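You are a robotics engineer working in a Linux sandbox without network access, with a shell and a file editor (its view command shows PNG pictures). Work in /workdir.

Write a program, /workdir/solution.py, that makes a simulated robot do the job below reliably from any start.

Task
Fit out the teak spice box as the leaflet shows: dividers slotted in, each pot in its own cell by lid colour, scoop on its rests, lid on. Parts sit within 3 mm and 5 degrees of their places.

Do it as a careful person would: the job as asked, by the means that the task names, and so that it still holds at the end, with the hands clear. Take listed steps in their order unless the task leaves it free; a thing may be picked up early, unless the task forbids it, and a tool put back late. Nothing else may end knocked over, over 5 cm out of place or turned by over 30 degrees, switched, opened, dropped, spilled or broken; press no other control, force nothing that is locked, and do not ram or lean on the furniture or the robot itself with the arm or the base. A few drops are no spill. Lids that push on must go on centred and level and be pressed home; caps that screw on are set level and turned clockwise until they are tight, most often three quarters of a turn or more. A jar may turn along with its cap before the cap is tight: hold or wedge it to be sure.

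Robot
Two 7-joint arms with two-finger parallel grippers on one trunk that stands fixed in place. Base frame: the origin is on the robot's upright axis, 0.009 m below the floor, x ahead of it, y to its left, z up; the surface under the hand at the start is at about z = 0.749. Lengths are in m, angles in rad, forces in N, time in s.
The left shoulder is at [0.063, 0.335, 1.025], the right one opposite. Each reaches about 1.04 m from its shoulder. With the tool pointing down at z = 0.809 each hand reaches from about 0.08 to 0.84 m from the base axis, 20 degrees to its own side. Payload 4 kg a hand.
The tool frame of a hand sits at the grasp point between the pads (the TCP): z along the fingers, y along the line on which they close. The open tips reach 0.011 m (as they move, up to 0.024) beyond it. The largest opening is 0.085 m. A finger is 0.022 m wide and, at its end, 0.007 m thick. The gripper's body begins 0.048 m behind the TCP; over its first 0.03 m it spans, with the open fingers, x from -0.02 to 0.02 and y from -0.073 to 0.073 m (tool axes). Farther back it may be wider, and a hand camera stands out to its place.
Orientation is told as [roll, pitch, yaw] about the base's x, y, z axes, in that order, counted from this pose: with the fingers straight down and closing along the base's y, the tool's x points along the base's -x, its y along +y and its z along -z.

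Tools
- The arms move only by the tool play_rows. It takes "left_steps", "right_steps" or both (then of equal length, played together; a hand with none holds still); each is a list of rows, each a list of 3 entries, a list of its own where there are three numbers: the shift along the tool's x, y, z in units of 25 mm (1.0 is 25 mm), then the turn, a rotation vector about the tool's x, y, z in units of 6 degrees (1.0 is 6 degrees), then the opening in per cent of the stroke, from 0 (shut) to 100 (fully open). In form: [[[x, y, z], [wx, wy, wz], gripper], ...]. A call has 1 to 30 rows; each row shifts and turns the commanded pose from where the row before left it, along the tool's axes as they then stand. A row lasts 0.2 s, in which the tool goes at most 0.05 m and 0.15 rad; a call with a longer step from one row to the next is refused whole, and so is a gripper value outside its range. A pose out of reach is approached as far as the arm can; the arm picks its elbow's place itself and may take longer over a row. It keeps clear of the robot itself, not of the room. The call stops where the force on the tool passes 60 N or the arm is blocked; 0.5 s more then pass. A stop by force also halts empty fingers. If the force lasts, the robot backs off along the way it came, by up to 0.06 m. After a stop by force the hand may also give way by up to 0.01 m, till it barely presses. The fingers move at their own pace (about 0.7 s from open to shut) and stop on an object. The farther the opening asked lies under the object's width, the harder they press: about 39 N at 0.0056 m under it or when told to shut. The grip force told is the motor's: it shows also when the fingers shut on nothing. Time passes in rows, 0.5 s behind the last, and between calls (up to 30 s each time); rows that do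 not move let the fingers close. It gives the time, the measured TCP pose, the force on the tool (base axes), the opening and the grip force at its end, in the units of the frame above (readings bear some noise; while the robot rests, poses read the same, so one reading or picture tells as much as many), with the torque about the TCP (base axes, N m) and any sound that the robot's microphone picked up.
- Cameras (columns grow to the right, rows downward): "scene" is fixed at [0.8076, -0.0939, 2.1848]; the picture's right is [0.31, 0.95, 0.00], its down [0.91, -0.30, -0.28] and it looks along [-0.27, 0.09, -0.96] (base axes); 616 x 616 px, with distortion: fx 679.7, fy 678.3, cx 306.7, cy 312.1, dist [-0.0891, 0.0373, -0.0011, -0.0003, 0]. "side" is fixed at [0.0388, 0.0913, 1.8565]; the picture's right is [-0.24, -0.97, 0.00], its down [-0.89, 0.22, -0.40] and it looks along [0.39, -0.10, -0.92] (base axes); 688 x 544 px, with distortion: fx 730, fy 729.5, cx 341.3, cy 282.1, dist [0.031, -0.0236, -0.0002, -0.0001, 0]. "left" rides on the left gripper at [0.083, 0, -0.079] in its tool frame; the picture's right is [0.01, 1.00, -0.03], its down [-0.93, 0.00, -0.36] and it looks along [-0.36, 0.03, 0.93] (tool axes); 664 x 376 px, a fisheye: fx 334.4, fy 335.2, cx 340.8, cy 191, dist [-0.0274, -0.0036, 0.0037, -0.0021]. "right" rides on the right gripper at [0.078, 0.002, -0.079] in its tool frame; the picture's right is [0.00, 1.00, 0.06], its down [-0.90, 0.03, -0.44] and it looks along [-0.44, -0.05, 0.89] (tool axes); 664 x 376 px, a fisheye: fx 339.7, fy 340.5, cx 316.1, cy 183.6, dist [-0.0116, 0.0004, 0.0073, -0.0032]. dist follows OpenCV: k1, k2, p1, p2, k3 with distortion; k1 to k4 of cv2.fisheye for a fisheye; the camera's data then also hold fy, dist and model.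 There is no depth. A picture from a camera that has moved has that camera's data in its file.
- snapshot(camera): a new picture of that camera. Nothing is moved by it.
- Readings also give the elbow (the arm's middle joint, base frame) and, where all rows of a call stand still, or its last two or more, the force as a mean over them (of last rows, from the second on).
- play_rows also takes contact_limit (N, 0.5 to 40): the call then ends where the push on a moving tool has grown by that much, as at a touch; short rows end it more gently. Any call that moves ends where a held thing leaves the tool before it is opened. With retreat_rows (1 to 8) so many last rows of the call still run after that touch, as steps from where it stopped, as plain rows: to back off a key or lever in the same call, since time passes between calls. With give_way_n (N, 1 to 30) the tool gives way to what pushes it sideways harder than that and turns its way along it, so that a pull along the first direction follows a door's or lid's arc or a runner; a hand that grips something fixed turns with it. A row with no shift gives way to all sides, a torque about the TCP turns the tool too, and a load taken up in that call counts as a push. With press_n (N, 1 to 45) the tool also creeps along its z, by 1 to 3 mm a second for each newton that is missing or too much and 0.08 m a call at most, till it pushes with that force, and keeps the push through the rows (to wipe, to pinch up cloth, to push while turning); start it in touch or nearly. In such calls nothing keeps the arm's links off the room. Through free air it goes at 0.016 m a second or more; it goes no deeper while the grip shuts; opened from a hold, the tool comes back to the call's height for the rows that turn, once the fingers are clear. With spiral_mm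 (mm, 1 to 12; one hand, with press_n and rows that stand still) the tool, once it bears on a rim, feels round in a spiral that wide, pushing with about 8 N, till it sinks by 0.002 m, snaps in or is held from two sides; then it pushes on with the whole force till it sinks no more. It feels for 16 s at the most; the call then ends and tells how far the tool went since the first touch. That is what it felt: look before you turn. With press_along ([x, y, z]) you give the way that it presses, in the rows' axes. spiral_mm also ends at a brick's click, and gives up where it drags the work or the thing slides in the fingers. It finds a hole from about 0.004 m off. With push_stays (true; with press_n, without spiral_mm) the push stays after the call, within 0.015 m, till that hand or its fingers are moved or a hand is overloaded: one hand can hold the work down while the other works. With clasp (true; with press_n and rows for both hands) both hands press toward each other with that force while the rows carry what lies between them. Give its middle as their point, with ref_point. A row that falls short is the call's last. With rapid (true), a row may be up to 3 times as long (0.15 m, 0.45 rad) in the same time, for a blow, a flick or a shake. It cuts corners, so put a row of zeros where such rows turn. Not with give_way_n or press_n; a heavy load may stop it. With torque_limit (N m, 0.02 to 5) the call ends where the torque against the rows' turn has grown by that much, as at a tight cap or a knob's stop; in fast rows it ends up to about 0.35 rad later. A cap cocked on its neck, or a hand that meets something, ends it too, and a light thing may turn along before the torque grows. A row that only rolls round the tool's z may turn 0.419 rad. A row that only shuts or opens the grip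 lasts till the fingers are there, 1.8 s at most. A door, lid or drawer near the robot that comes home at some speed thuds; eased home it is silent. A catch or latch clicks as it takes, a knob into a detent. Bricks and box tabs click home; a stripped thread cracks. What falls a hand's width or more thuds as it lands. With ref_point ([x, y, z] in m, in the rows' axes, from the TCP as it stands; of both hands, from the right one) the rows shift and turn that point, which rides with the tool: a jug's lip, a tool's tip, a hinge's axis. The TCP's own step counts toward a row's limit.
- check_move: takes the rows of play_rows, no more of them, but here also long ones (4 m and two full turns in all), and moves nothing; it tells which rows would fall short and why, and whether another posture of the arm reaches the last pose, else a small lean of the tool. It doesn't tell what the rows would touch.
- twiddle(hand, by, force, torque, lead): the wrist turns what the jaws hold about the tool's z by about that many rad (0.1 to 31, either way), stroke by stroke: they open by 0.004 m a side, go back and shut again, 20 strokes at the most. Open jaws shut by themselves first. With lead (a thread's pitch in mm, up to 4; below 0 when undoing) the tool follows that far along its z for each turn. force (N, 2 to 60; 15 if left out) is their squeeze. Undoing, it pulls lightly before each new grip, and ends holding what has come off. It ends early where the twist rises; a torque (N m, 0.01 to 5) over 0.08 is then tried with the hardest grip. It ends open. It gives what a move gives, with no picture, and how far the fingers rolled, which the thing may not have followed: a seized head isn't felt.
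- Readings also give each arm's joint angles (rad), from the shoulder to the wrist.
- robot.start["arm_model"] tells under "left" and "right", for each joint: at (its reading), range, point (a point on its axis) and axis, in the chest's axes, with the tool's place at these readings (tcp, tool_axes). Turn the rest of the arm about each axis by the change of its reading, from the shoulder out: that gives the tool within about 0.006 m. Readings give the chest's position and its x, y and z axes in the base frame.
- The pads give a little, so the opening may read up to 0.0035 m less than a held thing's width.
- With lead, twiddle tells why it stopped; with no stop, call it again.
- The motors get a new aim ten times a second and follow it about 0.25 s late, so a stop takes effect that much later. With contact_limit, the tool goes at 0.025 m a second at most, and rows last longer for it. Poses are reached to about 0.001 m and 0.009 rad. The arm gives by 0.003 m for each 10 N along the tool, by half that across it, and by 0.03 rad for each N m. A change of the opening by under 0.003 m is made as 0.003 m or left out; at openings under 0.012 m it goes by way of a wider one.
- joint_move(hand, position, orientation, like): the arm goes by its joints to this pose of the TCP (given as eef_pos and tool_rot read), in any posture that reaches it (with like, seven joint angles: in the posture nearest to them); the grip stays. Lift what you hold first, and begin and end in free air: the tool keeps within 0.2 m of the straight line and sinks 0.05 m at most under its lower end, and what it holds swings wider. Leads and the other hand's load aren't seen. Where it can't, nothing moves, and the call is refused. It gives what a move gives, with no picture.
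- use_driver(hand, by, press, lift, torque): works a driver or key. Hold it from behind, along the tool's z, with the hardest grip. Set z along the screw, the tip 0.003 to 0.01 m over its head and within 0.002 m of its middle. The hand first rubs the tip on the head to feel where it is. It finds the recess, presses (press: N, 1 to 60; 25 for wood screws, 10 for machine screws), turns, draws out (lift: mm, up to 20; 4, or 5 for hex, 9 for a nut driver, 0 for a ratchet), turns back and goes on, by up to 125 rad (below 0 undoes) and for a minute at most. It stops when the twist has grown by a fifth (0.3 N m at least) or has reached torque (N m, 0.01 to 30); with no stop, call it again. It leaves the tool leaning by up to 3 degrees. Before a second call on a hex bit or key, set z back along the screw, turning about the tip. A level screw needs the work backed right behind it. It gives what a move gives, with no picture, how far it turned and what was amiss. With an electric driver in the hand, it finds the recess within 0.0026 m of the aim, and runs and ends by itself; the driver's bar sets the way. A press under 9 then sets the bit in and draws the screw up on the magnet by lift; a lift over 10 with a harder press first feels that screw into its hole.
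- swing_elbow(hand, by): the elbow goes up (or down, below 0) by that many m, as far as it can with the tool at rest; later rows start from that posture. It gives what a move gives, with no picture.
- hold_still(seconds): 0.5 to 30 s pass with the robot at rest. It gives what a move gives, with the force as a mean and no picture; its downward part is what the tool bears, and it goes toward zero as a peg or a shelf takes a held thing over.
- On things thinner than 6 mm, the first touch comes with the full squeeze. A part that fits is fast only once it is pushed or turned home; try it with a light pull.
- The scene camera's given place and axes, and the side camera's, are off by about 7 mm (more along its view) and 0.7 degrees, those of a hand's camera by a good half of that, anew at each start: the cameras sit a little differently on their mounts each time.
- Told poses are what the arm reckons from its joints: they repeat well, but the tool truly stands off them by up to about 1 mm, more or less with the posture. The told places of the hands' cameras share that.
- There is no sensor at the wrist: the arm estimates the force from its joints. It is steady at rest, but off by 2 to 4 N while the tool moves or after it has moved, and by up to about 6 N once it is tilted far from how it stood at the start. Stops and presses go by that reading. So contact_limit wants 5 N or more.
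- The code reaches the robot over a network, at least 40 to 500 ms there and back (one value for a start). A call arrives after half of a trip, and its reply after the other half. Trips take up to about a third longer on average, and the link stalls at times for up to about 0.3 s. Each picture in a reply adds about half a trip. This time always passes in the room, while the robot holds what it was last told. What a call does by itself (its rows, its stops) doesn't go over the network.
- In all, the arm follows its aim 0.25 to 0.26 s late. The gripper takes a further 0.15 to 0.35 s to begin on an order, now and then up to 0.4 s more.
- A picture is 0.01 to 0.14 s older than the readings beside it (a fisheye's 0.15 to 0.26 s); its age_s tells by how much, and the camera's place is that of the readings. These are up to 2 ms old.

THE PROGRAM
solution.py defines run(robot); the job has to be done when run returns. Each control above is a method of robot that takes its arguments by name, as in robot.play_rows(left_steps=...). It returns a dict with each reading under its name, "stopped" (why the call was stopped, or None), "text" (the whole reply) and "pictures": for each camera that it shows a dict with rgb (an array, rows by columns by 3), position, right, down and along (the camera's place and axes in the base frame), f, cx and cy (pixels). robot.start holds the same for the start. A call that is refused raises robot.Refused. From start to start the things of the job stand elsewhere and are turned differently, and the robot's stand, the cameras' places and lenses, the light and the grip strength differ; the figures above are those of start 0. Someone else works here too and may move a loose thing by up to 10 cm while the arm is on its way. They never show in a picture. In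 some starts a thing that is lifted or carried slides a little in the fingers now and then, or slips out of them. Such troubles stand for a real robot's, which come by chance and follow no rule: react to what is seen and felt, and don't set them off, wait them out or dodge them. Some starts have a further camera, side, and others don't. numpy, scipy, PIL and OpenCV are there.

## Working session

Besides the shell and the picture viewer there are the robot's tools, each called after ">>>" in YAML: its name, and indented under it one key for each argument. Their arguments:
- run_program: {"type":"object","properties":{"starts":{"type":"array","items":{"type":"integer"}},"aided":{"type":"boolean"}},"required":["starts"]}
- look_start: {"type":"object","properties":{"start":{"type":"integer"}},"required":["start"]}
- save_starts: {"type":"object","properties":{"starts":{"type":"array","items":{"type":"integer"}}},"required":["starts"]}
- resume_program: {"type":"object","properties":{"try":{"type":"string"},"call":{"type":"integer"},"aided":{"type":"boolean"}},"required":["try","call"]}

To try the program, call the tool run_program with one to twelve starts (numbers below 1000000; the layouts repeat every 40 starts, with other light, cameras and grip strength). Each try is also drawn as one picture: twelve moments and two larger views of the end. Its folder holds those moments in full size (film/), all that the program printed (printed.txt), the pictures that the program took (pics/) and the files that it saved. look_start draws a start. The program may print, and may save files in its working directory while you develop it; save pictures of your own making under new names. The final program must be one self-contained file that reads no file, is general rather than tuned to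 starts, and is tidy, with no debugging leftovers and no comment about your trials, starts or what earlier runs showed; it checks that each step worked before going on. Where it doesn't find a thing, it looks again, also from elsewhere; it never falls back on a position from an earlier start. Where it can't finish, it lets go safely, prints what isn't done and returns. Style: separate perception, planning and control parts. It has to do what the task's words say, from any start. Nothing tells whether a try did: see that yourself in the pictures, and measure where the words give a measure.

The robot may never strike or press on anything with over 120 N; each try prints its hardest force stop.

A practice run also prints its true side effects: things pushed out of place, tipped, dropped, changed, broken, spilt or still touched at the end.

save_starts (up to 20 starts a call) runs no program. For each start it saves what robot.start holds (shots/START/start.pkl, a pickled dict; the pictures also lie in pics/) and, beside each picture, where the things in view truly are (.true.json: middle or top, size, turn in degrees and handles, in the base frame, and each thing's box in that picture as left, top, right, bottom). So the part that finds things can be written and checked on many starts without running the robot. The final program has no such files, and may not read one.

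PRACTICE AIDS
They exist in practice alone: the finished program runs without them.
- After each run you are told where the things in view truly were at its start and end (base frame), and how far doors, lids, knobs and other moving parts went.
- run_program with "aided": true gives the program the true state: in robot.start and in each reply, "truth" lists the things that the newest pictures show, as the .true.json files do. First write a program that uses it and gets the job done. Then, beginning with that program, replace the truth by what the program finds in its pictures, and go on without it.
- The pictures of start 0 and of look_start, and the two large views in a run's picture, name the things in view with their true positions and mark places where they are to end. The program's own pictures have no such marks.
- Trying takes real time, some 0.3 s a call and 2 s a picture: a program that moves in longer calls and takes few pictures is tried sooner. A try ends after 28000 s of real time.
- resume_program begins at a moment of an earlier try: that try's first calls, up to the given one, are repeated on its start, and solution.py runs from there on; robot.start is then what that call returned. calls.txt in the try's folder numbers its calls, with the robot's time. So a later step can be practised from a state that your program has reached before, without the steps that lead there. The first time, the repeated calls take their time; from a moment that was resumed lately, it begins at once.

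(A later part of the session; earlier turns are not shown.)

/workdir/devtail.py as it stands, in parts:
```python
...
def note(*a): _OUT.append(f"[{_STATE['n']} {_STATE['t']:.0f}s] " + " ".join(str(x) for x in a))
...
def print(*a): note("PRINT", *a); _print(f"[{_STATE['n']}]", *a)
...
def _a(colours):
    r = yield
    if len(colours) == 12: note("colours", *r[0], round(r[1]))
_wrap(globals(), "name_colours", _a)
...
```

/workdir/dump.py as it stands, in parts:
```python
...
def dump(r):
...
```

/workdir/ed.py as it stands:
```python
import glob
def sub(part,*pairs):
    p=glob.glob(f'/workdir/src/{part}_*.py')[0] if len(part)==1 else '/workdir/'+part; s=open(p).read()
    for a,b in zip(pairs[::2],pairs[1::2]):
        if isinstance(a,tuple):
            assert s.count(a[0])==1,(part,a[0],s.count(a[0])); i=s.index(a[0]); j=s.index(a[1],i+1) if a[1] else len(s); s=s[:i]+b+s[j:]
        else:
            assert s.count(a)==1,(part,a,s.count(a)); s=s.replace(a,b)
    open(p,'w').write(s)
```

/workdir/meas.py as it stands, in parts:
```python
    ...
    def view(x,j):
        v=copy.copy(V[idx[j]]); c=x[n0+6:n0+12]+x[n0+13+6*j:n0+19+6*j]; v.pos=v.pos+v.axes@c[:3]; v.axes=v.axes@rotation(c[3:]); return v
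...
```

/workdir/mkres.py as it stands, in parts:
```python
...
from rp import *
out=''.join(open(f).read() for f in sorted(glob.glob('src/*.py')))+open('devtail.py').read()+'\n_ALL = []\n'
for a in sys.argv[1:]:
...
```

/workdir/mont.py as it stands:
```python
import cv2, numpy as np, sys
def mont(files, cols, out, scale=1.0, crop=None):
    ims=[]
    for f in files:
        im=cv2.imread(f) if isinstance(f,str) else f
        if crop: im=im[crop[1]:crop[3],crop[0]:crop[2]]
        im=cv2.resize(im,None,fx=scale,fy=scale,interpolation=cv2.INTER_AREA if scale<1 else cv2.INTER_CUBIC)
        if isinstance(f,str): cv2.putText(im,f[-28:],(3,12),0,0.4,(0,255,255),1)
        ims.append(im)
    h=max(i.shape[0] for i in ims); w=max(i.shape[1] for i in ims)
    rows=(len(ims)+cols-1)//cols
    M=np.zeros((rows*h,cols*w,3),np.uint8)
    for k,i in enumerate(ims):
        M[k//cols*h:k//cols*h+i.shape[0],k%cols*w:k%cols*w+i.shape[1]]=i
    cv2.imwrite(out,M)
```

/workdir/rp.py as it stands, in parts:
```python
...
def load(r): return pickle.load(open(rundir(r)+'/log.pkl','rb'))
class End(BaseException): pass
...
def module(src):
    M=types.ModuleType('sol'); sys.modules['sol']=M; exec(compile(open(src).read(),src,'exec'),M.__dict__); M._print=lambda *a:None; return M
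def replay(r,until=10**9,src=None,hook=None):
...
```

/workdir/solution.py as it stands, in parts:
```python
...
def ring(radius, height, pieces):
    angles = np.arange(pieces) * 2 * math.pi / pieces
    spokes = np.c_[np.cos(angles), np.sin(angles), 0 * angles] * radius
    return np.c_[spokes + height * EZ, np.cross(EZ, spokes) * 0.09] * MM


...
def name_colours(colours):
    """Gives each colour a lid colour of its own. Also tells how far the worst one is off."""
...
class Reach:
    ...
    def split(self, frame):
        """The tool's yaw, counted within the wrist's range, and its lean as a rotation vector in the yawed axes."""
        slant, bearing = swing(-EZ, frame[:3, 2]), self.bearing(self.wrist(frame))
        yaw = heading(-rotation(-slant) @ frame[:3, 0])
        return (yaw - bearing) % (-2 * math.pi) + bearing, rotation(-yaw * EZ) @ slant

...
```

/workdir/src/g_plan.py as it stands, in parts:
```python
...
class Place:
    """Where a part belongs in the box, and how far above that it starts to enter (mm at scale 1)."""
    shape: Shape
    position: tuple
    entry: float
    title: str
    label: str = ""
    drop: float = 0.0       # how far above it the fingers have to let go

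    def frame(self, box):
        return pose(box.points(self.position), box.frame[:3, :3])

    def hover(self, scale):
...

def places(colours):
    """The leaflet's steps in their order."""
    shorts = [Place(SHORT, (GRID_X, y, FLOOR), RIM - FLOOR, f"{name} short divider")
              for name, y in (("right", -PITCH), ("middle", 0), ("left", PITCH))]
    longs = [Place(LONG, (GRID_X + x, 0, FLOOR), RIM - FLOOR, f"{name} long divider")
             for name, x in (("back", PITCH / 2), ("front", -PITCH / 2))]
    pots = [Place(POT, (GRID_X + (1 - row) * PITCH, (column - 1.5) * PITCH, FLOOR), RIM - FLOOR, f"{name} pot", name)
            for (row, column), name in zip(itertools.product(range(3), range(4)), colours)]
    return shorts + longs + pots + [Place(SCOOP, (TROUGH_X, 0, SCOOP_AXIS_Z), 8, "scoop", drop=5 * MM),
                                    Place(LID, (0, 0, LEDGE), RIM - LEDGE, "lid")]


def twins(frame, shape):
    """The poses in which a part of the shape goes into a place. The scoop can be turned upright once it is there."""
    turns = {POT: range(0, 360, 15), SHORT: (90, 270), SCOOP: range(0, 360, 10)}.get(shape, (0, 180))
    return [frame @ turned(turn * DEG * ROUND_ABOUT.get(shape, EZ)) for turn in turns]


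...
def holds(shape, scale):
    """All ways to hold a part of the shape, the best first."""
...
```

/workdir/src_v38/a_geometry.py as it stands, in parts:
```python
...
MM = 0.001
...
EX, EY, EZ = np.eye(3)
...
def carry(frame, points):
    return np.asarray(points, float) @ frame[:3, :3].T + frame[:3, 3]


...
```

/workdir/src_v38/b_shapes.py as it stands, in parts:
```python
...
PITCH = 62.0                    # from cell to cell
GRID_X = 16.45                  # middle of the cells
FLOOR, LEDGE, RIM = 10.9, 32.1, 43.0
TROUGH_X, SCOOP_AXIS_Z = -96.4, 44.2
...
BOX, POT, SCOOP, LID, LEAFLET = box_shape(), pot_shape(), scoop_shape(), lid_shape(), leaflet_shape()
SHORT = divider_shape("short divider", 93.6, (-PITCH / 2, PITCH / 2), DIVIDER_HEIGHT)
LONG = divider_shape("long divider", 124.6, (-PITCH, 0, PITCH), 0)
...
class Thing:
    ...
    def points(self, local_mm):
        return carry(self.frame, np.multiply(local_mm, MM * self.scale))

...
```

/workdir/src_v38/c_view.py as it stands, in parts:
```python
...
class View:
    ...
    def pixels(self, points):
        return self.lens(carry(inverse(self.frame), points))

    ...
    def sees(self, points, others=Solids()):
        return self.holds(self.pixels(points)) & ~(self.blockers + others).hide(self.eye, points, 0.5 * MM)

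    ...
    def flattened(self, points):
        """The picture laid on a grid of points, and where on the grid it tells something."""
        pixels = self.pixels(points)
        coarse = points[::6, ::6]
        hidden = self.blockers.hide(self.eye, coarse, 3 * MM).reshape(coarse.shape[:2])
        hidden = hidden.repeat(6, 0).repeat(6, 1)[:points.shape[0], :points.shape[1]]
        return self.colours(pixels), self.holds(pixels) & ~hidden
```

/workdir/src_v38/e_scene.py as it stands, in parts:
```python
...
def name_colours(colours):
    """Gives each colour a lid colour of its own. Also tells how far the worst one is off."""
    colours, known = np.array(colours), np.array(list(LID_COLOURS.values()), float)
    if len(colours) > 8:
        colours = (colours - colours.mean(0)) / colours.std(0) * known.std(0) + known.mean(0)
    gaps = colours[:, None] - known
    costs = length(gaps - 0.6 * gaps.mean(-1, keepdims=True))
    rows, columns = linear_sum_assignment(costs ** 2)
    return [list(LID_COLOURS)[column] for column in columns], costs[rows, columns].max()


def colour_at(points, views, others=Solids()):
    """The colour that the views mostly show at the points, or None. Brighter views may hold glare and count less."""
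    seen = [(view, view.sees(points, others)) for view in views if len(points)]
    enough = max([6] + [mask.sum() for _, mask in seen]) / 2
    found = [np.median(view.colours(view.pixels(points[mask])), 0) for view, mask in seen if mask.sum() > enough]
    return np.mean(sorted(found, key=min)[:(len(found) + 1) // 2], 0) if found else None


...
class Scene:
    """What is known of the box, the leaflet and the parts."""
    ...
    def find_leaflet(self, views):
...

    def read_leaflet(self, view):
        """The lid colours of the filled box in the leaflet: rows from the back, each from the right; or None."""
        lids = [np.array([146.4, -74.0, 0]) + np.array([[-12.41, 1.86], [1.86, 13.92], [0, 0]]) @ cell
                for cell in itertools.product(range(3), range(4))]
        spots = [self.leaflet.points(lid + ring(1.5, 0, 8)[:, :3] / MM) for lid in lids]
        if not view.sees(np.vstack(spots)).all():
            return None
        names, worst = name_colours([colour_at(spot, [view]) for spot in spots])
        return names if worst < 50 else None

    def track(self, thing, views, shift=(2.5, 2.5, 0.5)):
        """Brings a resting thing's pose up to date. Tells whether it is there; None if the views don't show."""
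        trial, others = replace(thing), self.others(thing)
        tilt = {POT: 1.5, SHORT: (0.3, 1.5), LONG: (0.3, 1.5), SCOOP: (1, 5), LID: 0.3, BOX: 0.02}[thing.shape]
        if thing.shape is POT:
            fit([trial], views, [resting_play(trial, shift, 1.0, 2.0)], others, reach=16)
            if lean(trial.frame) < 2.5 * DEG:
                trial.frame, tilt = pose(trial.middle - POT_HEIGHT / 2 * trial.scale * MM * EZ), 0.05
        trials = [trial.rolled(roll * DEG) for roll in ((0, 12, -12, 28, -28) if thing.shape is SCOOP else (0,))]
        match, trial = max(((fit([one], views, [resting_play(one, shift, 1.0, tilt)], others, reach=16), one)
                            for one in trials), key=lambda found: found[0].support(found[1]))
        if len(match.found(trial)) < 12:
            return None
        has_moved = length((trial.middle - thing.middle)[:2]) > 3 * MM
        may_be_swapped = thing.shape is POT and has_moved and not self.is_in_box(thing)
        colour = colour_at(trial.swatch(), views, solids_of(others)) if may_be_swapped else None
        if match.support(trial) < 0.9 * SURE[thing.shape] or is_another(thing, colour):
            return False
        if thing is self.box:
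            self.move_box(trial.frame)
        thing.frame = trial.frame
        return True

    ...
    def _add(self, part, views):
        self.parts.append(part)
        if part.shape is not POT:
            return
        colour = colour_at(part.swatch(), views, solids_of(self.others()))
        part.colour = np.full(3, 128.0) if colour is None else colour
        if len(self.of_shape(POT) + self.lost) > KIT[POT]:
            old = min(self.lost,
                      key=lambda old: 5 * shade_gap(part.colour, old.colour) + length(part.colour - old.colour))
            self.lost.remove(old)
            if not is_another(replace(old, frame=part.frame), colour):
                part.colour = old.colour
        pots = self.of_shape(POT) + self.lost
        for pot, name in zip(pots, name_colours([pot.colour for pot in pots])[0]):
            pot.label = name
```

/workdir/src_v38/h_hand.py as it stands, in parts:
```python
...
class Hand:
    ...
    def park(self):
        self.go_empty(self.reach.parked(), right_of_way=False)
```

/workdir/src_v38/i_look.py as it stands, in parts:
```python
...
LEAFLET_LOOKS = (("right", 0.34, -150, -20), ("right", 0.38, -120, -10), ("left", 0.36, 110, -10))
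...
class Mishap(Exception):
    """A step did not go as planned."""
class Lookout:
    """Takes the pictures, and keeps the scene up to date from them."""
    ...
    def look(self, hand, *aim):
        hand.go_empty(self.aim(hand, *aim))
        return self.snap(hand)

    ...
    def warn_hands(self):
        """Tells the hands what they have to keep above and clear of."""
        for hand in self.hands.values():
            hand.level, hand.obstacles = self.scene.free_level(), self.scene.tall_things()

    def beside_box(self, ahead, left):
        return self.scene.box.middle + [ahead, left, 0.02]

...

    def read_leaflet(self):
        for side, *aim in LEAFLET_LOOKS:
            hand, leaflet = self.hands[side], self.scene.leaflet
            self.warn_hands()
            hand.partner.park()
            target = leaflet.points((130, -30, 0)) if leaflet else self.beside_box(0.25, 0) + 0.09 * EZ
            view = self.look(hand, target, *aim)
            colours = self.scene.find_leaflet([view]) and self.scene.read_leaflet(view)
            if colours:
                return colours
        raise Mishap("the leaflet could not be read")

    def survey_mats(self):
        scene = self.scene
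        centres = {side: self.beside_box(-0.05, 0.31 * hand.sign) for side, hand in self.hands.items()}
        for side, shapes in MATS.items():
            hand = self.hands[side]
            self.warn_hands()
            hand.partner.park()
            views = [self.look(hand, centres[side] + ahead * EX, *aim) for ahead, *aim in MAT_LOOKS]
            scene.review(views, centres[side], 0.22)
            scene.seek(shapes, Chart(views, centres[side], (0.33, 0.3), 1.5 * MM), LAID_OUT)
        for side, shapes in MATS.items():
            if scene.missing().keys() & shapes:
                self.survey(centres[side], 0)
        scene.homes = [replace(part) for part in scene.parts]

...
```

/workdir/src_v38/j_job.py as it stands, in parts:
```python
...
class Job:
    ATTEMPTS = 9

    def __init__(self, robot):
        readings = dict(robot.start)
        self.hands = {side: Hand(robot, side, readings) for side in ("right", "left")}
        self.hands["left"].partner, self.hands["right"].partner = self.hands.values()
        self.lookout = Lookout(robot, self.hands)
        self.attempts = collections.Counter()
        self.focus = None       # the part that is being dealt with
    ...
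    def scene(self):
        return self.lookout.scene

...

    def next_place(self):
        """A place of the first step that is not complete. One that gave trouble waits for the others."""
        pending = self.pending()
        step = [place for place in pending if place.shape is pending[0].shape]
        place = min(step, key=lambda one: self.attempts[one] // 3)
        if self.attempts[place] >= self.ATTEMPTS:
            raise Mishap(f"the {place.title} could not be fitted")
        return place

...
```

```bash
cd /workdir && cat pv.py; python pv.py 038/300:30 038/300:32 038/300:37; grep -n -A6 "^LID_COLOURS" src/*.py; cat src/c_view.py
```

```text
"""python pv.py RUN:call[:x,y,zoom] ...: logged pictures"""
import sys
from rp import *
ims=[];C={}
for a in sys.argv[1:]:
    r,n,*w=a.split(':'); L=C.get(r) or C.setdefault(r,load(r)[1])
    for cam,p in L[int(n)-1][2]['pictures'].items():
        im=cv2.imdecode(p['rgb'],1)[...,::-1].copy()
        if w:
            x,y,z=map(float,w[0].split(',')); im=cv2.warpAffine(im,np.array([[z,0,332-z*x],[0,z,188-z*y]]),(664,376),flags=cv2.INTER_CUBIC)
        cv2.putText(im,f'{r} {n} {cam}',(3,12),0,.45,(0,255,255)); ims.append(im)
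mont(ims,2,'v/a.png')
src/b_shapes.py:165:LID_COLOURS = {"black": (68, 66, 66), "blue": (68, 108, 185), "brown": (132, 90, 64), "green": (65, 135, 68),
src/b_shapes.py-166-               "grey": (165, 163, 163), "orange": (235, 128, 42), "pink": (232, 158, 175), "purple": (120, 78, 152),
src/b_shapes.py-167-               "red": (205, 52, 48), "teal": (52, 145, 145), "white": (240, 238, 238), "yellow": (240, 210, 45)}
src/b_shapes.py-168-
src/b_shapes.py-169-
src/b_shapes.py-170-@dataclass(eq=False)
src/b_shapes.py-171-class Thing:


# ======================================================================================
# Perception: pictures
# ======================================================================================

def camera_frame(picture):
    left, _, right = np.linalg.svd(np.array([picture["right"], picture["down"], picture["along"]], float).T)
    return pose(picture["position"], left @ right)


class View:
    """A picture with its camera's pose and lens, and the parts of the robot that stand in its way."""

    def __init__(self, picture, camera, blockers, correction):
        self.camera, self.blockers = camera, blockers
        self.rgb = np.asarray(picture["rgb"], np.float32)
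        self.frame = camera_frame(picture) @ correction
        self.focal = np.array([picture["f"], picture.get("fy", picture["f"])])
        self.centre = np.array([picture["cx"], picture["cy"]])
        self.fisheye = picture.get("model") == "fisheye"
        self.distortion = np.array(picture.get("dist", np.zeros(5)))

    @property
    def eye(self):
        return self.frame[:3, 3]

    def lens(self, local):
        """Pixels of points given in the camera's own axes."""
        x, y, z = np.moveaxis(local, -1, 0)
        k = self.distortion
        if self.fisheye:
            radius = np.hypot(x, y) + 1e-12
            angle = np.arctan2(radius, z)
            gain = angle * np.polyval([k[3], k[2], k[1], k[0], 1], np.minimum(angle ** 2, 1.7)) / radius
            across, down = x * gain, y * gain
        else:
            x, y = x / np.maximum(z, 1e-3), y / np.maximum(z, 1e-3)
            square = np.minimum(x * x + y * y, 1.0)
            gain = np.polyval([k[4], k[1], k[0], 1], square)
            across = x * gain + 2 * k[2] * x * y + k[3] * (square + 2 * x * x)
            down = y * gain + k[2] * (square + 2 * y * y) + 2 * k[3] * x * y
        return np.stack([across, down], -1) * self.focal + self.centre

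    def pixels(self, points):
        return self.lens(carry(inverse(self.frame), points))

    def holds(self, pixels, border=5):
        inside = ((pixels > border) & (pixels < np.array(self.rgb.shape[1::-1]) - 1 - border)).all(-1)
        return inside & (length((pixels - self.centre) / self.focal) < 0.97)

    def sees(self, points, others=Solids()):
        return self.holds(self.pixels(points)) & ~(self.blockers + others).hide(self.eye, points, 0.5 * MM)

    def colours(self, pixels, interpolation=cv2.INTER_LINEAR):
        grid = np.atleast_3d(pixels.reshape(len(pixels), -1, 2)).astype(np.float32)
        found = cv2.remap(self.rgb, grid, None, interpolation, borderMode=cv2.BORDER_REPLICATE)
        return found.reshape(pixels.shape[:-1] + (3,))

    def flattened(self, points):
        """The picture laid on a grid of points, and where on the grid it tells something."""
        pixels = self.pixels(points)
        coarse = points[::6, ::6]
        hidden = self.blockers.hide(self.eye, coarse, 3 * MM).reshape(coarse.shape[:2])
        hidden = hidden.repeat(6, 0).repeat(6, 1)[:points.shape[0], :points.shape[1]]
        return self.colours(pixels), self.holds(pixels) & ~hidden
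```

View /workdir/v/a.png

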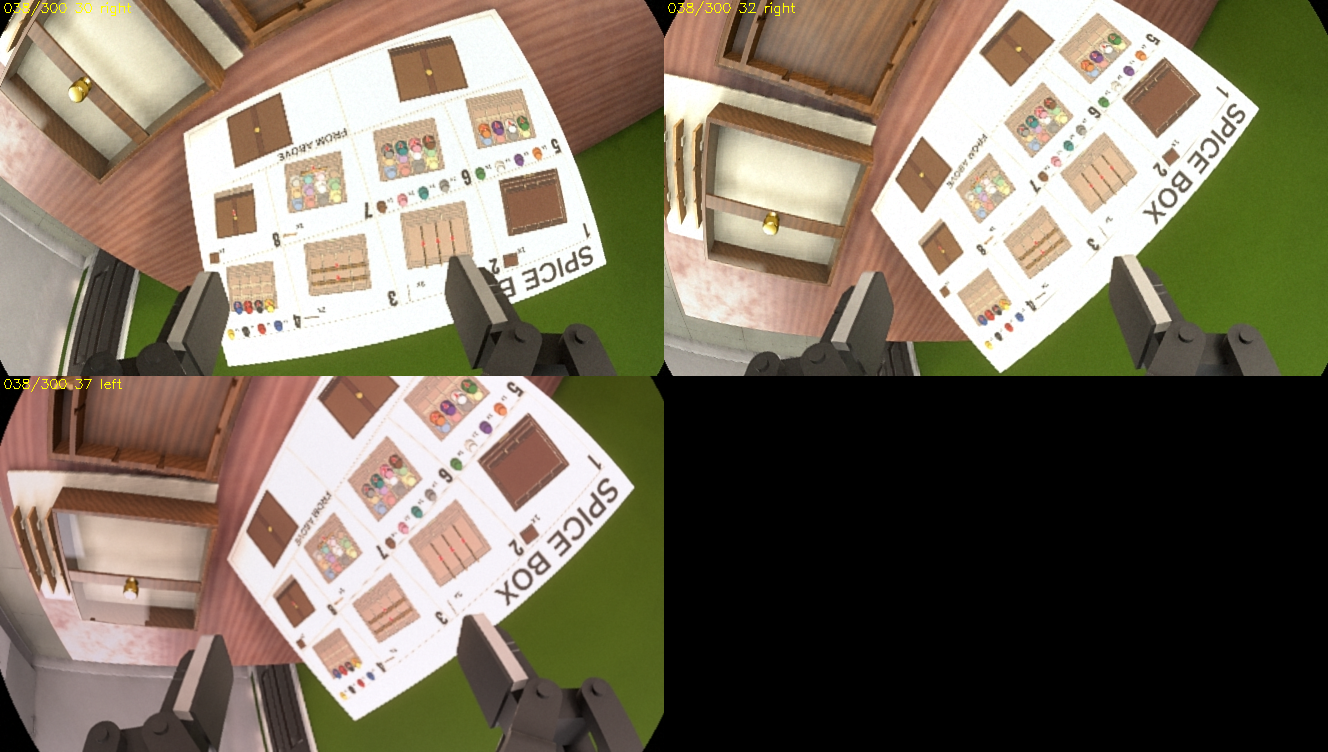

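```bash
cd /workdir && cat rp.py; cat > t11.py <<'E'
from rp import *
import rp
np.set_printoptions(precision=3,suppress=True,linewidth=200)
def hook(M):
    f=M.Scene.read_leaflet
    def g(self,view):
        lids = [np.array([146.4, -74.0, 0]) + np.array([[-12.41, 1.86], [1.86, 13.92], [0, 0]]) @ cell for cell in M.itertools.product(range(3), range(4))]
        P=self.leaflet.points(np.array(lids)); print(self.leaflet.frame[:3],self.leaflet.scale); print(view.pixels(P).round().T, view.holds(view.pixels(P)), view.sees(P))
        return f(self,view)
    M.Scene.read_leaflet=g
m=rp.module
def mod(p):
    M=m(p); hook(M); return M
rp.module=mod
replay('038/300',38)
E
python t11.py
```

```text
import os,sys,pickle,glob,types
os.environ.setdefault('OMP_NUM_THREADS','1'); os.environ.setdefault('OPENBLAS_NUM_THREADS','1')
import numpy as np, cv2
from mont import mont
def rundir(r): return r if os.path.isdir(r) else glob.glob('/workdir/runs/*'+r.replace('/','_start'))[0]
def load(r): return pickle.load(open(rundir(r)+'/log.pkl','rb'))
class End(BaseException): pass
class Fake:
    class Refused(Exception): pass
    def __init__(s,r,until=10**9): s.start,s.log=load(r); s.i=0; s.until=until
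    def __getattr__(s,name):
        def call(**kw):
            if s.i>=min(len(s.log),s.until): raise End('end')
            n,k,c=s.log[s.i]; s.i+=1
            if n!=name or set(k)!=set(kw) or k.get('camera')!=kw.get('camera'): raise End(f'diverged at {s.i}: {name} vs {n}')
            if isinstance(c,str): raise s.Refused(c)
            return {**c,'pictures':{k:{**p,'rgb':cv2.imdecode(p['rgb'],1)} for k,p in c['pictures'].items()}}
        return call
def module(src):
    M=types.ModuleType('sol'); sys.modules['sol']=M; exec(compile(open(src).read(),src,'exec'),M.__dict__); M._print=lambda *a:None; return M
def replay(r,until=10**9,src=None,hook=None):
    M=module(src or rundir(r)+'/solution.py'); M._STATE.update(replay=1,keep=1)
    init=M.Job.__init__
    def keep(self,robot): init(self,robot); M.job=self
    M.Job.__init__=keep
    if hook: hook(M)
    try: M.run(Fake(r,until))
    except End as e:
        if str(e)!='end': print(e)
    return M
def draw(M,view,things,others=(),z=2,col=(0,255,0),crop=None):
    im=cv2.resize(view.rgb[...,::-1].astype(np.uint8),None,fx=z,fy=z,interpolation=cv2.INTER_CUBIC); pts=[]
    for t in things:
        P,E=M.visible_edges(t,view,M.solids_of(o for o in {*things,*others} if o is not t))
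        A,B=[((view.pixels(P+g*E)*z+(z-1)/2)*16).astype(int) for g in(.5,-.5)]; pts+=list(A/16)
        for a,b in zip(A,B): cv2.line(im,tuple(map(int,a)),tuple(map(int,b)),col,1,cv2.LINE_AA,4)
    if crop:
        c=(np.min(pts,0)+np.max(pts,0))/2 if pts else view.pixels(things[0].middle)*z
        im=cv2.getRectSubPix(im,crop,tuple(map(float,np.round(c))))
    return im
def show(M,sel,out='v/a.png',z=3,crop=(640,480),cols=None):
    ims=[]
    for n,kind in sel:
        n,t,V,O,s=[f for f in M._FITS if f[0]==n and kind in f[1].shape.kind][-1]
        for v in V:
            im=draw(M,v,[t],O,z,crop=crop); cv2.putText(im,f'{n} {v.camera}',(3,12),0,.45,(0,255,255)); ims.append(im)
    mont(ims,cols or 2,out)
[[ 0.49  0.18 -0.85  0.77]
 [-0.09  0.98  0.16 -0.12]
 [ 0.87  0.    0.5   0.75]] 1.0003176498135198
[[297. 310. 323. 336. 296. 308. 321. 334. 295. 307. 320. 333.]
 [205. 203. 200. 198. 194. 191. 188. 186. 182. 179. 177. 174.]] [ True  True  True  True  True  True  True  True  True  True  True  True] [ True  True  True  True  True  True  True  True  True  True  True  True]
[[ 0.49  0.18 -0.85  0.77]
 [-0.09  0.98  0.16 -0.12]
 [ 0.86  0.    0.5   0.74]] 1.0003859669533408
[[318. 326. 334. 342. 312. 320. 328. 336. 306. 314. 322. 330.]
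 [214. 206. 199. 191. 205. 198. 190. 182. 197. 189. 182. 174.]] [ True  True  True  True  True  True  True  True  True  True  True  True] [ True  True  True  True  True  True  True  True  True  True  True  True]
[[ 0.49  0.19 -0.85  0.77]
 [-0.09  0.98  0.16 -0.12]
 [ 0.87  0.    0.5   0.74]] 1.0001413896531741
[[330. 338. 345. 353. 324. 331. 339. 346. 318. 325. 332. 340.]
 [199. 192. 185. 178. 190. 183. 176. 168. 181. 174. 166. 159.]] [ True  True  True  True  True  True  True  True  True  True  True  True] [ True  True  True  True  True  True  True  True  True  True  True  True]
```

```bash
cd /workdir && cat nv.sh; grep colours runs/038_start300/notes.txt; for d in runs/0{25,26,31,33,38}_*; do grep -m1 colours $d/notes.txt | awk -v d=$d '{printf "%s:%s ", substr(d,15), $NF}'; done; echo;  for d in runs/0*; do grep -m1 colours $d/notes.txt 2>/dev/null | cut -d' ' -f4-15; done | sort | uniq -c | sort -rn | head -5; python pv.py 038/300:30:315,185,6 038/300:30:410,150,5 038/300:30:500,120,5 038/300:30:255,300,5
```

```text
#!/bin/bash
# nv.sh RUN from to [exclude-regex]
grep -vE "${4:-   fit|track [a-z]* True|colours}" runs/${1/\//_start}/notes.txt | awk -F'[][ ]' -v a=$2 -v b=$3 '$2>=a && $2<=b' | sed 's/the commanded pose.*\[(/[(/; s/np.float64//; s/the force on the tool changed by as much as was asked/contact/; s/   */ /g' | cut -c1-190
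[30 87s] colours blue red black yellow orange purple white green grey teal pink brown 60
[32 91s] colours blue red black yellow orange purple white green pink teal grey brown 60
[37 108s] colours blue red black yellow orange purple white green grey teal pink brown 65
149:14 164:13 165:14 168:21 169:19 172:47 175:15 177:12 180:22 183:26 184:17 185:24 173:19 175:13 180:19 187:21 188:23 190:14 191:11 192:13 193:12 194:20 195:16 196:13 200:28 201:12 202:15 206:23 219:18 221:15 222:26 226:20 229:19 237:21 238:21 239:15 243:16 244:14 245:24 247:12 248:21 249:11 250:18 251:20 252:46 253:15 254:32 277:13 295:26 296:22 297:16 298:22 300:60 303:21 304:13 305:19 307:23 308:17 310:26 311:10 
    105 blue red black yellow orange purple white green grey teal pink brown
      1 yellow purple grey black red orange teal blue green brown pink white
      1 yellow grey pink black white green blue orange red purple brown teal
      1 red yellow grey green blue purple pink orange teal black brown white
      1 red purple orange yellow teal brown pink blue white green grey black
```

View /workdir/v/a.png

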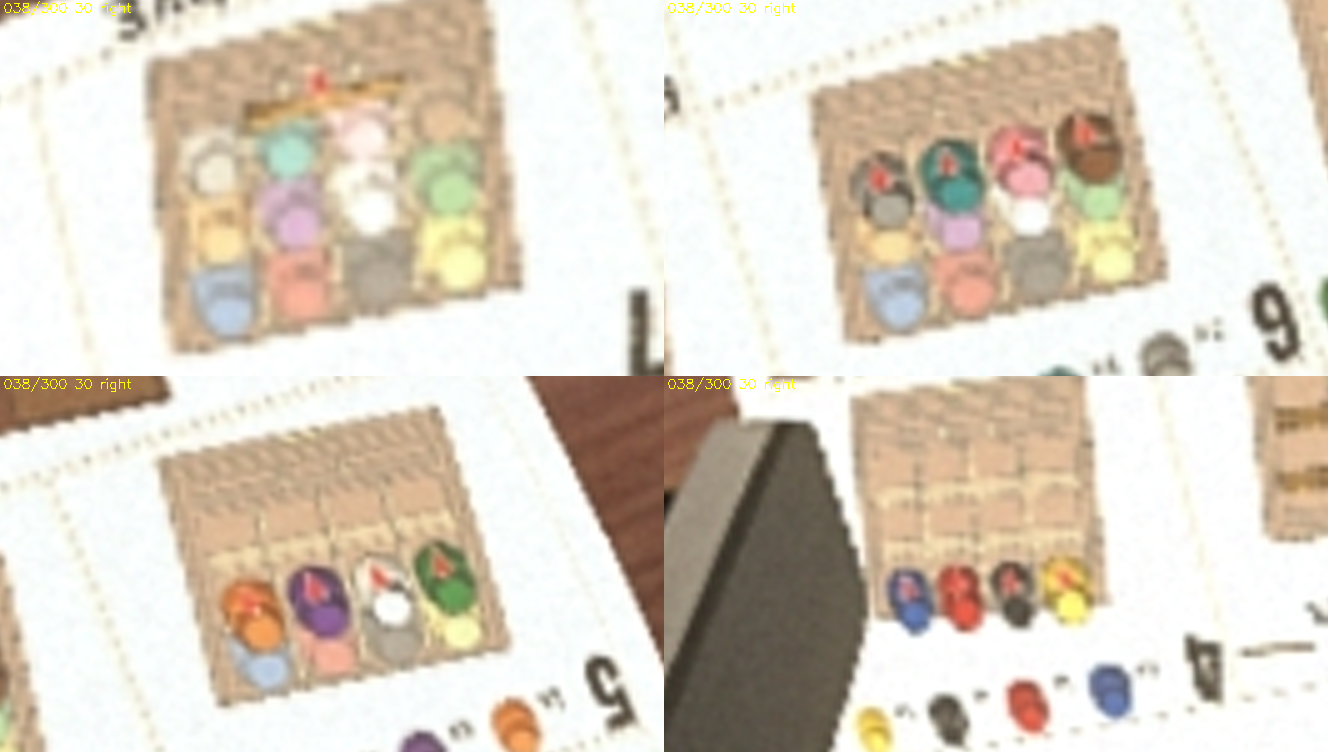

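```bash
cd /workdir && cat > t11.py <<'E'
from rp import *
out=[]
for d in sorted(glob.glob('runs/038_*'))+sorted(glob.glob('runs/033_*'))+['runs/025_start172']:
    got=[]
    def hook(M):
        f=M.Scene.read_leaflet
        def g(self,view):
            got.append((self.leaflet.frame.copy(),self.leaflet.scale,view)); return f(self,view)
        M.Scene.read_leaflet=g
        def stop(self): raise End('end')
        M.Lookout.survey_mats=stop
    M=replay(d,40,hook=hook)
    for fr,s,v in got:
        u,w=np.meshgrid(np.arange(320,-10,-.5),np.arange(240,-240,-.5),indexing='ij')
        P=M.carry(fr,np.stack([u,w,0*u],-1)*s*1e-3); im,ok=v.flattened(P); out.append((d,im.astype(np.uint8),ok))
    print(d,len(got),flush=True)
    pickle.dump(out,open('/tmp/leafs.pkl','wb'))
E
timeout 570 python t11.py | tail -3; python - <<'E'
import pickle,numpy as np,cv2
o=pickle.load(open('/tmp/leafs.pkl','rb')); A=np.array([a[1] for a in o]); K=np.array([a[2] for a in o])
m=(sum(a.astype(np.float32)*k[...,None] for a,k in zip(A,K))/np.maximum(K.sum(0),1)[...,None]).astype(np.uint8)
cv2.imwrite('/workdir/v/a.png',cv2.resize(m[...,::-1],None,fx=1.5,fy=1.5,interpolation=cv2.INTER_CUBIC)); np.save('/tmp/leafmean.npy',m)
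E
```

```text
runs/033_start254 1
runs/033_start277 1
runs/025_start172 1
```

View /workdir/v/a.png

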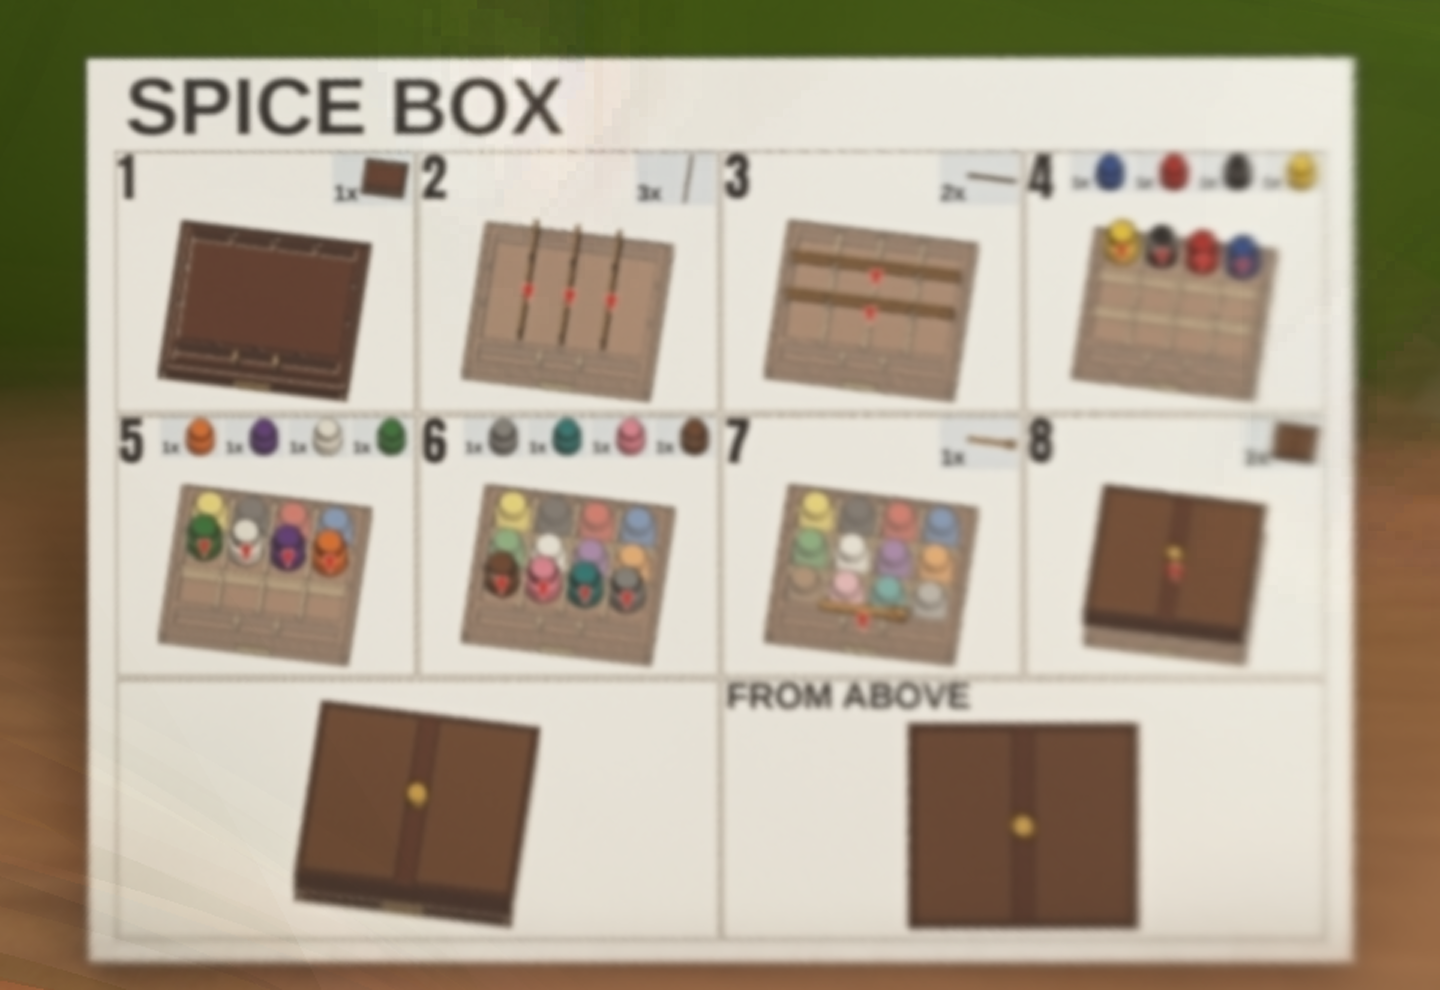

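```bash
cd /workdir && cat > t12.py <<'E'
from rp import *
M=module('solution.py'); o=pickle.load(open('/tmp/leafs.pkl','rb'))
good='blue red black yellow orange purple white green grey teal pink brown'.split()
A=np.array([[-12.41, 1.86], [1.86, 13.92]])
def read(im,ok,firsts):
    cs=[];vis=True
    for f in firsts:
        for c in range(4):
            p=np.array(f)+A[:,1]*c+M.ring(1.5,0,8)[:,:2]*1e3; px=np.c_[(240-p[:,1])*2,(320-p[:,0])*2].round().astype(int)
            cs.append(np.median(im[px[:,1],px[:,0]],0)); vis&=ok[px[:,1],px[:,0]].all()
    n,w=M.name_colours(cs); return (round(w)*(1 if n==good else -1)) if vis else 0
pale=[np.array([146.4,-74.0])+A[:,0]*r for r in range(3)]
print(pale,[read(im,ok,pale) for _,im,ok in o])
for up in (2,3,4,5):
  for dy in (0,):
    full=[p+np.array(s)+[up,dy] for p,s in zip(pale,((88,-101),(0,202),(0,101)))]
    print(up,np.round(full,1).tolist(),[read(im,ok,full) for _,im,ok in o])
m=np.load('/tmp/leafmean.npy'); z=4; im=cv2.resize(m[...,::-1],None,fx=z,fy=z,interpolation=cv2.INTER_CUBIC); ims=[]
for f in [p+np.array(s)+[3.5,0] for p,s in zip(pale,((88,-101),(0,202),(0,101)))]:
    for c in range(4):
        p=f+A[:,1]*c; cv2.circle(im,(int((240-p[1])*2*z+1.5),int((320-p[0])*2*z+1.5)),12,(0,255,0))
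    p=f+A[:,1]*1.5; ims.append(cv2.getRectSubPix(im,(500,220),((240-p[1])*2*z,(320-p[0])*2*z)))
cv2.imwrite('v/a.png',np.hstack(ims))
E
python t12.py
```

```text
[array([146.4, -74. ]), array([133.99, -72.14]), array([121.58, -70.28])] [26, 21, 16, 22, 60, 61, 65, 20, 14, 19, 22, 16, 26, 9, 15, 14, 22, 12, 18, 12, 18, 21, 47, 14, 33, 14, 46]
2 [[236.4, -175.0], [136.0, 129.9], [123.6, 30.7]] [43, 39, 32, 34, 0, 58, 53, 36, 40, 0, 41, 35, 38, 44, 0, 40, 37, 36, 46, 38, 43, 36, 42, 0, 32, 46, 43]
3 [[237.4, -175.0], [137.0, 129.9], [124.6, 30.7]] [35, 33, 28, 33, 0, 59, 58, 30, 31, 0, 31, 26, 40, 22, 0, 30, 34, 26, 39, 24, 34, 31, 35, 0, 27, 30, 46]
4 [[238.4, -175.0], [138.0, 129.9], [125.6, 30.7]] [39, 47, 34, 48, 0, 64, 67, 32, 37, 0, 35, 39, 48, 24, 0, 39, 36, 34, 34, 31, 33, 35, 43, 0, 33, 24, 52]
5 [[239.4, -175.0], [139.0, 129.9], [126.6, 30.7]] [61, 65, 47, 68, 0, 82, 82, 44, 48, 0, 45, 57, 59, 28, 0, 57, 55, 40, 42, 38, 36, 40, 60, 0, 45, 26, 63]
```

View /workdir/v/a.png

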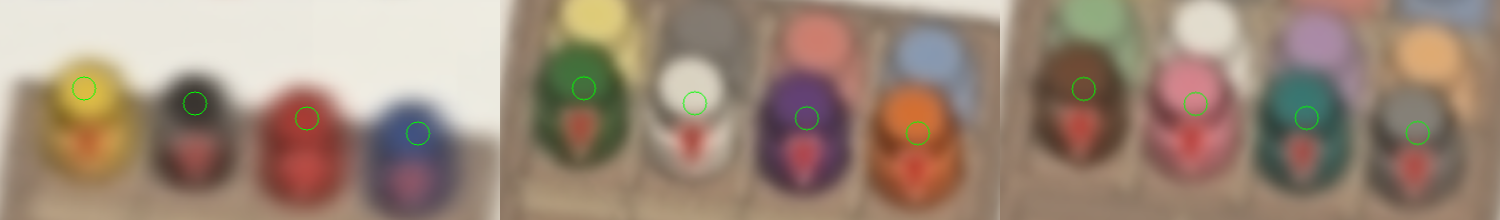

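```bash
cd /workdir && sed -n 150,168p src/b_shapes.py && python - <<'E'
from ed import sub
sub('b','LID_COLOURS = {','''# Where on the leaflet (mm) the right-hand lid of each row is drawn: in the rows' own steps, and pale in the next step.
LEAFLET_ROWS = (((237.6, -174.8), (139.2, 130.2), (126.9, 31.0)), ((146.4, -74.0), (134.0, -72.1), (121.6, -70.3)))
LID_COLOURS = {''')
sub('e',('    def read_leaflet(self, view):','    def track('),'''    def read_leaflet(self, view):
        """The lid colours, rows from the back and each from the right, once for each drawing that the view shows."""
        for rows in LEAFLET_ROWS:
            lids = [(up + 1.86 * column, left + 13.92 * column, 0) for up, left in rows for column in range(4)]
            spots = [self.leaflet.points(lid + ring(1.5, 0, 8)[:, :3] / MM) for lid in lids]
            if view.sees(np.vstack(spots)).all():
                yield name_colours([colour_at(spot, [view]) for spot in spots])

''',
'''    """Gives each colour a lid colour of its own. Also tells how far the worst one is off."""''','''    """Gives each colour a lid colour of its own."""''',
'''    rows, columns = linear_sum_assignment(costs ** 2)
    return [list(LID_COLOURS)[column] for column in columns], costs[rows, columns].max()
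''','''    return [list(LID_COLOURS)[column] for column in linear_sum_assignment(costs ** 2)[1]]
''',
'name_colours([pot.colour for pot in pots])[0])','name_colours([pot.colour for pot in pots]))')
sub('i',('    def read_leaflet(self):','    def survey_mats('),'''    def read_leaflet(self):
        """The order of the lid colours on which both drawings agree, or else most of the readings."""
        readings = []
        for side, *aim in LEAFLET_LOOKS:
            hand, leaflet = self.hands[side], self.scene.leaflet
            self.warn_hands()
            hand.partner.park()
            target = leaflet.points((140, -30, 0)) if leaflet else self.beside_box(0.25, 0) + 0.09 * EZ
            view = self.look(hand, target, *aim)
            found = list(self.scene.read_leaflet(view)) if self.scene.find_leaflet([view]) else []
            if len(found) == 2 and found[0] == found[1]:
                return found[0]
            readings += found
        if not any(readings.count(reading) > 1 for reading in readings):
            raise Mishap("the leaflet could not be read")
        return max(readings, key=readings.count)

''')
sub('devtail.py','note("colours", *r[0], round(r[1]))','note("colours", *r)')
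sub('g','''    """Where a part belongs in the box, and how far above that it starts to enter (mm at scale 1)."""
    shape: Shape
''','''    """Where a part belongs in the box, and how far above that it starts to enter (mm at scale 1)."""
    step: int               # of the leaflet
    shape: Shape
''',
('def places(colours):','def twins('),'''def places(colours):
    """The leaflet's steps in their order."""
    depth = RIM - FLOOR
    shorts = [Place(2, SHORT, (GRID_X, y, FLOOR), depth, f"{name} short divider")
              for name, y in (("right", -PITCH), ("middle", 0), ("left", PITCH))]
    longs = [Place(3, LONG, (GRID_X + x, 0, FLOOR), depth, f"{name} long divider")
             for name, x in (("back", PITCH / 2), ("front", -PITCH / 2))]
    pots = [Place(4 + row, POT, (GRID_X + (1 - row) * PITCH, (column - 1.5) * PITCH, FLOOR), depth, f"{name} pot", name)
            for (row, column), name in zip(itertools.product(range(3), range(4)), colours)]
    return shorts + longs + pots + [Place(7, SCOOP, (TROUGH_X, 0, SCOOP_AXIS_Z), 8, "scoop", drop=5 * MM),
                                    Place(8, LID, (0, 0, LEDGE), RIM - LEDGE, "lid")]


''')
sub('j',('    def next_place(self):','        if self.attempts[place] >= self.ATTEMPTS'),'''    def next_place(self):
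        """A place of the first step that is not complete.

        One that gave trouble waits for the others of its step, and a pot in the end for all that may be in its way."""
        pending = self.pending()
        alike = [place for place in pending if place.shape is pending[0].shape]
        place = min(alike, key=lambda one: (self.attempts[one] // 6, one.step, self.attempts[one] // 3))
''','ATTEMPTS = 9','ATTEMPTS = 12')
E
grep -n "name_colours\|read_leaflet\|Place(" *.py src/*.py | grep -v "^solution\|^t1[12]" | cut -c1-160
```

```text
             for i in range(4)]
    solids = Solids([block((0, 300), (-211, 211), (-30, -1))])
    return Shape("leaflet", solids, np.vstack(edges), line((0, 0, 0), (300, 0, 0), 5))


BOX, POT, SCOOP, LID, LEAFLET = box_shape(), pot_shape(), scoop_shape(), lid_shape(), leaflet_shape()
SHORT = divider_shape("short divider", 93.6, (-PITCH / 2, PITCH / 2), DIVIDER_HEIGHT)
LONG = divider_shape("long divider", 124.6, (-PITCH, 0, PITCH), 0)
DIVIDERS = (SHORT, LONG)
HOLDERS = {shape: Solids(block((-half, half), (sign * along - 6, sign * along + 6), heights) for sign in SIGNS)
           for shape, half, along, heights in ((SCOOP, 12, 30, (-15, 2)), (LONG, 7, 83, (0, 13)),
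                                               (SHORT, 7, 62, (0, 13)))}
KIT = {LID: 1, POT: 12, LONG: 2, SHORT: 3, SCOOP: 1}

LIGHT_WOOD = (195, 152, 98)     # dividers and scoop
LID_COLOURS = {"black": (68, 66, 66), "blue": (68, 108, 185), "brown": (132, 90, 64), "green": (65, 135, 68),
               "grey": (165, 163, 163), "orange": (235, 128, 42), "pink": (232, 158, 175), "purple": (120, 78, 152),
               "red": (205, 52, 48), "teal": (52, 145, 145), "white": (240, 238, 238), "yellow": (240, 210, 45)}

devtail.py:52:_wrap(globals(), "name_colours", _a)
fake.py:76:    sc.find_leaflet=sc.track=lambda *a:True; sc.read_leaflet=lambda v:cols; sc.seek=lambda *a:None; sc.missing=lambda:{}; M.Chart=lambda *a:None
src/e_scene.py:97:def name_colours(colours):
src/e_scene.py:229:    def read_leaflet(self, view):
src/e_scene.py:235:                yield name_colours([colour_at(spot, [view]) for spot in spots])
src/e_scene.py:357:        for pot, name in zip(pots, name_colours([pot.colour for pot in pots])):
src/g_plan.py:51:    shorts = [Place(2, SHORT, (GRID_X, y, FLOOR), depth, f"{name} short divider")
src/g_plan.py:53:    longs = [Place(3, LONG, (GRID_X + x, 0, FLOOR), depth, f"{name} long divider")
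src/g_plan.py:55:    pots = [Place(4 + row, POT, (GRID_X + (1 - row) * PITCH, (column - 1.5) * PITCH, FLOOR), depth, f"{name} pot", name)
src/g_plan.py:57:    return shorts + longs + pots + [Place(7, SCOOP, (TROUGH_X, 0, SCOOP_AXIS_Z), 8, "scoop", drop=5 * MM),
src/g_plan.py:58:                                    Place(8, LID, (0, 0, LEDGE), RIM - LEDGE, "lid")]
src/i_look.py:100:    def read_leaflet(self):
src/i_look.py:109:            found = list(self.scene.read_leaflet(view)) if self.scene.find_leaflet([view]) else []
src/j_job.py:296:        self.scene.places = places(self.lookout.read_leaflet())
```

```bash
cd /workdir && ./nv.sh 038/311 60 230 | grep -v "survey\|inspect\|RESULT\|lose" | cut -c1-190
```

```text
[65 197s] inserted [ 0.82 0.11 -0.05 1.44 -0.16 -0.06] force [2.3, -1.3, 5.4] width 4.8
[70 202s] ===== middle short divider
[73 216s] track False short divider sup 0.33 0.33/61 moved [0. 0. 0. 0. 0. 0.]
[73 216s] PRINT middle short divider: it is no longer where it was
[82 241s] lead short divider 0.82 [ 428.3 -360.2 746.1] lean 62.5 x [0.46 0.07 0.89] z [-0.88 -0.13 0.46]
[82 241s] lead short divider 0.56 [ 584.8 -336.7 784.8] lean 95.0 x [-0.01 0.09 1. ] z [-0.15 0.99 -0.09]
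[90 278s] add short divider 0.80 [ 428.4 -360.2 746.1] lean 61.7 x [0.47 0.07 0.88] z [-0.87 -0.13 0.47] None
[90 278s] ===== middle short divider
[95 321s] take cost 4.63: right cost 4.59 gap 2.5 yaw -261 tilt 0 hold [ 0. 0. 35.79] -> right cost 0.04 gap 6.0 yaw -183 tilt 0 hold [ 0. 0. 35.79] 
[99 342s] width 4.8 of 4.6 err [0.48 0.61 0.82 0.06 0.19 0.1 ] force [2.0, 2.1, 2.6]
[110 358s] inserted [ 0.18 0.6 -0.33 0.38 -0.17 -0.04] force [0.2, 0.6, 5.5] width 4.8
[115 364s] ===== left short divider
[118 394s] take cost 8.40: right cost 0.76 gap 23.726900946491874 yaw -261 tilt 0 hold [ 0. 0. 25.01] -> right cost 5.64 gap 6.0 yaw -183 tilt 0 hold [ 0. 0. 25.01] 
[123 437s] width 24.8 of 4.6 err [-0.04 0.7 -0.93 -0.16 0.09 -0.08] force [0.1, 1.5, 3.9]
[126 442s] PRINT left short divider: it is not between the fingers
[136 466s] lead short divider 0.78 [ 428.7 -360. 746.2] lean 61.1 x [0.48 0.07 0.88] z [-0.87 -0.13 0.48]
[136 466s] lead short divider 0.59 [ 588.6 -336.8 781.2] lean 119.2 x [-0.07 0.48 0.87] z [-0.13 0.86 -0.49]
[142 499s] add short divider 0.81 [ 428.8 -360.1 746.3] lean 61.6 x [0.47 0.07 0.88] z [-0.87 -0.13 0.48] None
[142 499s] ===== left short divider
[145 537s] take cost 12.40: right cost 4.76 gap 23.83662831968908 yaw -261 tilt 0 hold [ 0. 0. 25.01] -> right cost 5.64 gap 6.0 yaw -183 tilt 0 hold [ 0. 0. 25.01] 
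[150 575s] width 24.8 of 4.6 err [0.24 0.02 0.24 0.01 0.12 0.06] force [2.3, 2.1, 2.7]
[153 580s] PRINT left short divider: it is not between the fingers
[163 604s] lead short divider 0.78 [ 428.7 -359.9 745.9] lean 62.9 x [0.45 0.07 0.89] z [-0.88 -0.13 0.46]
[163 604s] lead short divider 0.58 [ 584.9 -335.8 784.1] lean 96.9 x [-0.04 0.11 -0.99] z [ 0.14 -0.98 -0.12]
[169 636s] add short divider 0.78 [ 428.9 -360. 746.1] lean 61.7 x [0.47 0.07 0.88] z [-0.87 -0.13 0.47] None
[169 636s] ===== left short divider
[172 676s] take cost 16.40: right cost 8.76 gap 23.739329555760463 yaw -261 tilt 0 hold [ 0. 0. 25.01] -> right cost 5.64 gap 6.0 yaw -183 tilt 0 hold [ 0. 0. 25.01] 
[177 714s] width 25.2 of 4.6 err [0.22 0.65 0.06 0.11 0.31 0.2 ] force [2.9, 2.1, 3.5]
[180 719s] PRINT left short divider: it is not between the fingers
[190 743s] lead short divider 0.80 [ 428.9 -359. 746.4] lean 62.7 x [0.45 0.07 0.89] z [-0.88 -0.13 0.46]
[190 743s] lead short divider 0.55 [ 580.7 -335.5 780.4] lean 108.3 x [-0.04 0.31 -0.95] z [ 0.14 -0.94 -0.31]
[196 775s] add short divider 0.81 [ 428.9 -359.2 746.4] lean 61.7 x [0.47 0.08 0.88] z [-0.87 -0.13 0.47] None
[196 775s] ===== left short divider
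[199 813s] take cost 20.40: right cost 12.76 gap 23.84174688901402 yaw -261 tilt 0 hold [ 0. 0. 25.01] -> right cost 5.64 gap 6.0 yaw -183 tilt 0 hold [ 0. 0. 25.01] 
[203 853s] width 4.8 of 4.6 err [ 1.35 -0.11 5.05 -0.07 -0.3 0.02] force [1.4, 1.5, 11.1]
[204 855s] SHORT right [-0.7 0.2 -4.6 0.03 0.18 -0. ] [ 0.43 -0.36 0.78] [ 0.02 0.6 0.14 2.11 -0.17 0.43 -1.17]
[214 871s] inserted [ 0.26 0.27 -0.24 0.07 0.03 -0.13] force [0.5, 1.4, 6.6] width 4.8
[219 877s] ===== back long divider
[222 888s] take cost 1.09: left cost 0.20 gap 9.0 yaw -267 tilt 0 hold [ 0. -15.78 35.79] -> left cost 0.22 gap 4.0 yaw -273 tilt 0 hold [ 0. -15.78 35.79] 
[226 901s] width 4.8 of 4.6 err [ 0.14 -0.38 -0.6 -0.29 0.17 -0.15] force [-1.8, 2.1, -0.4]
```

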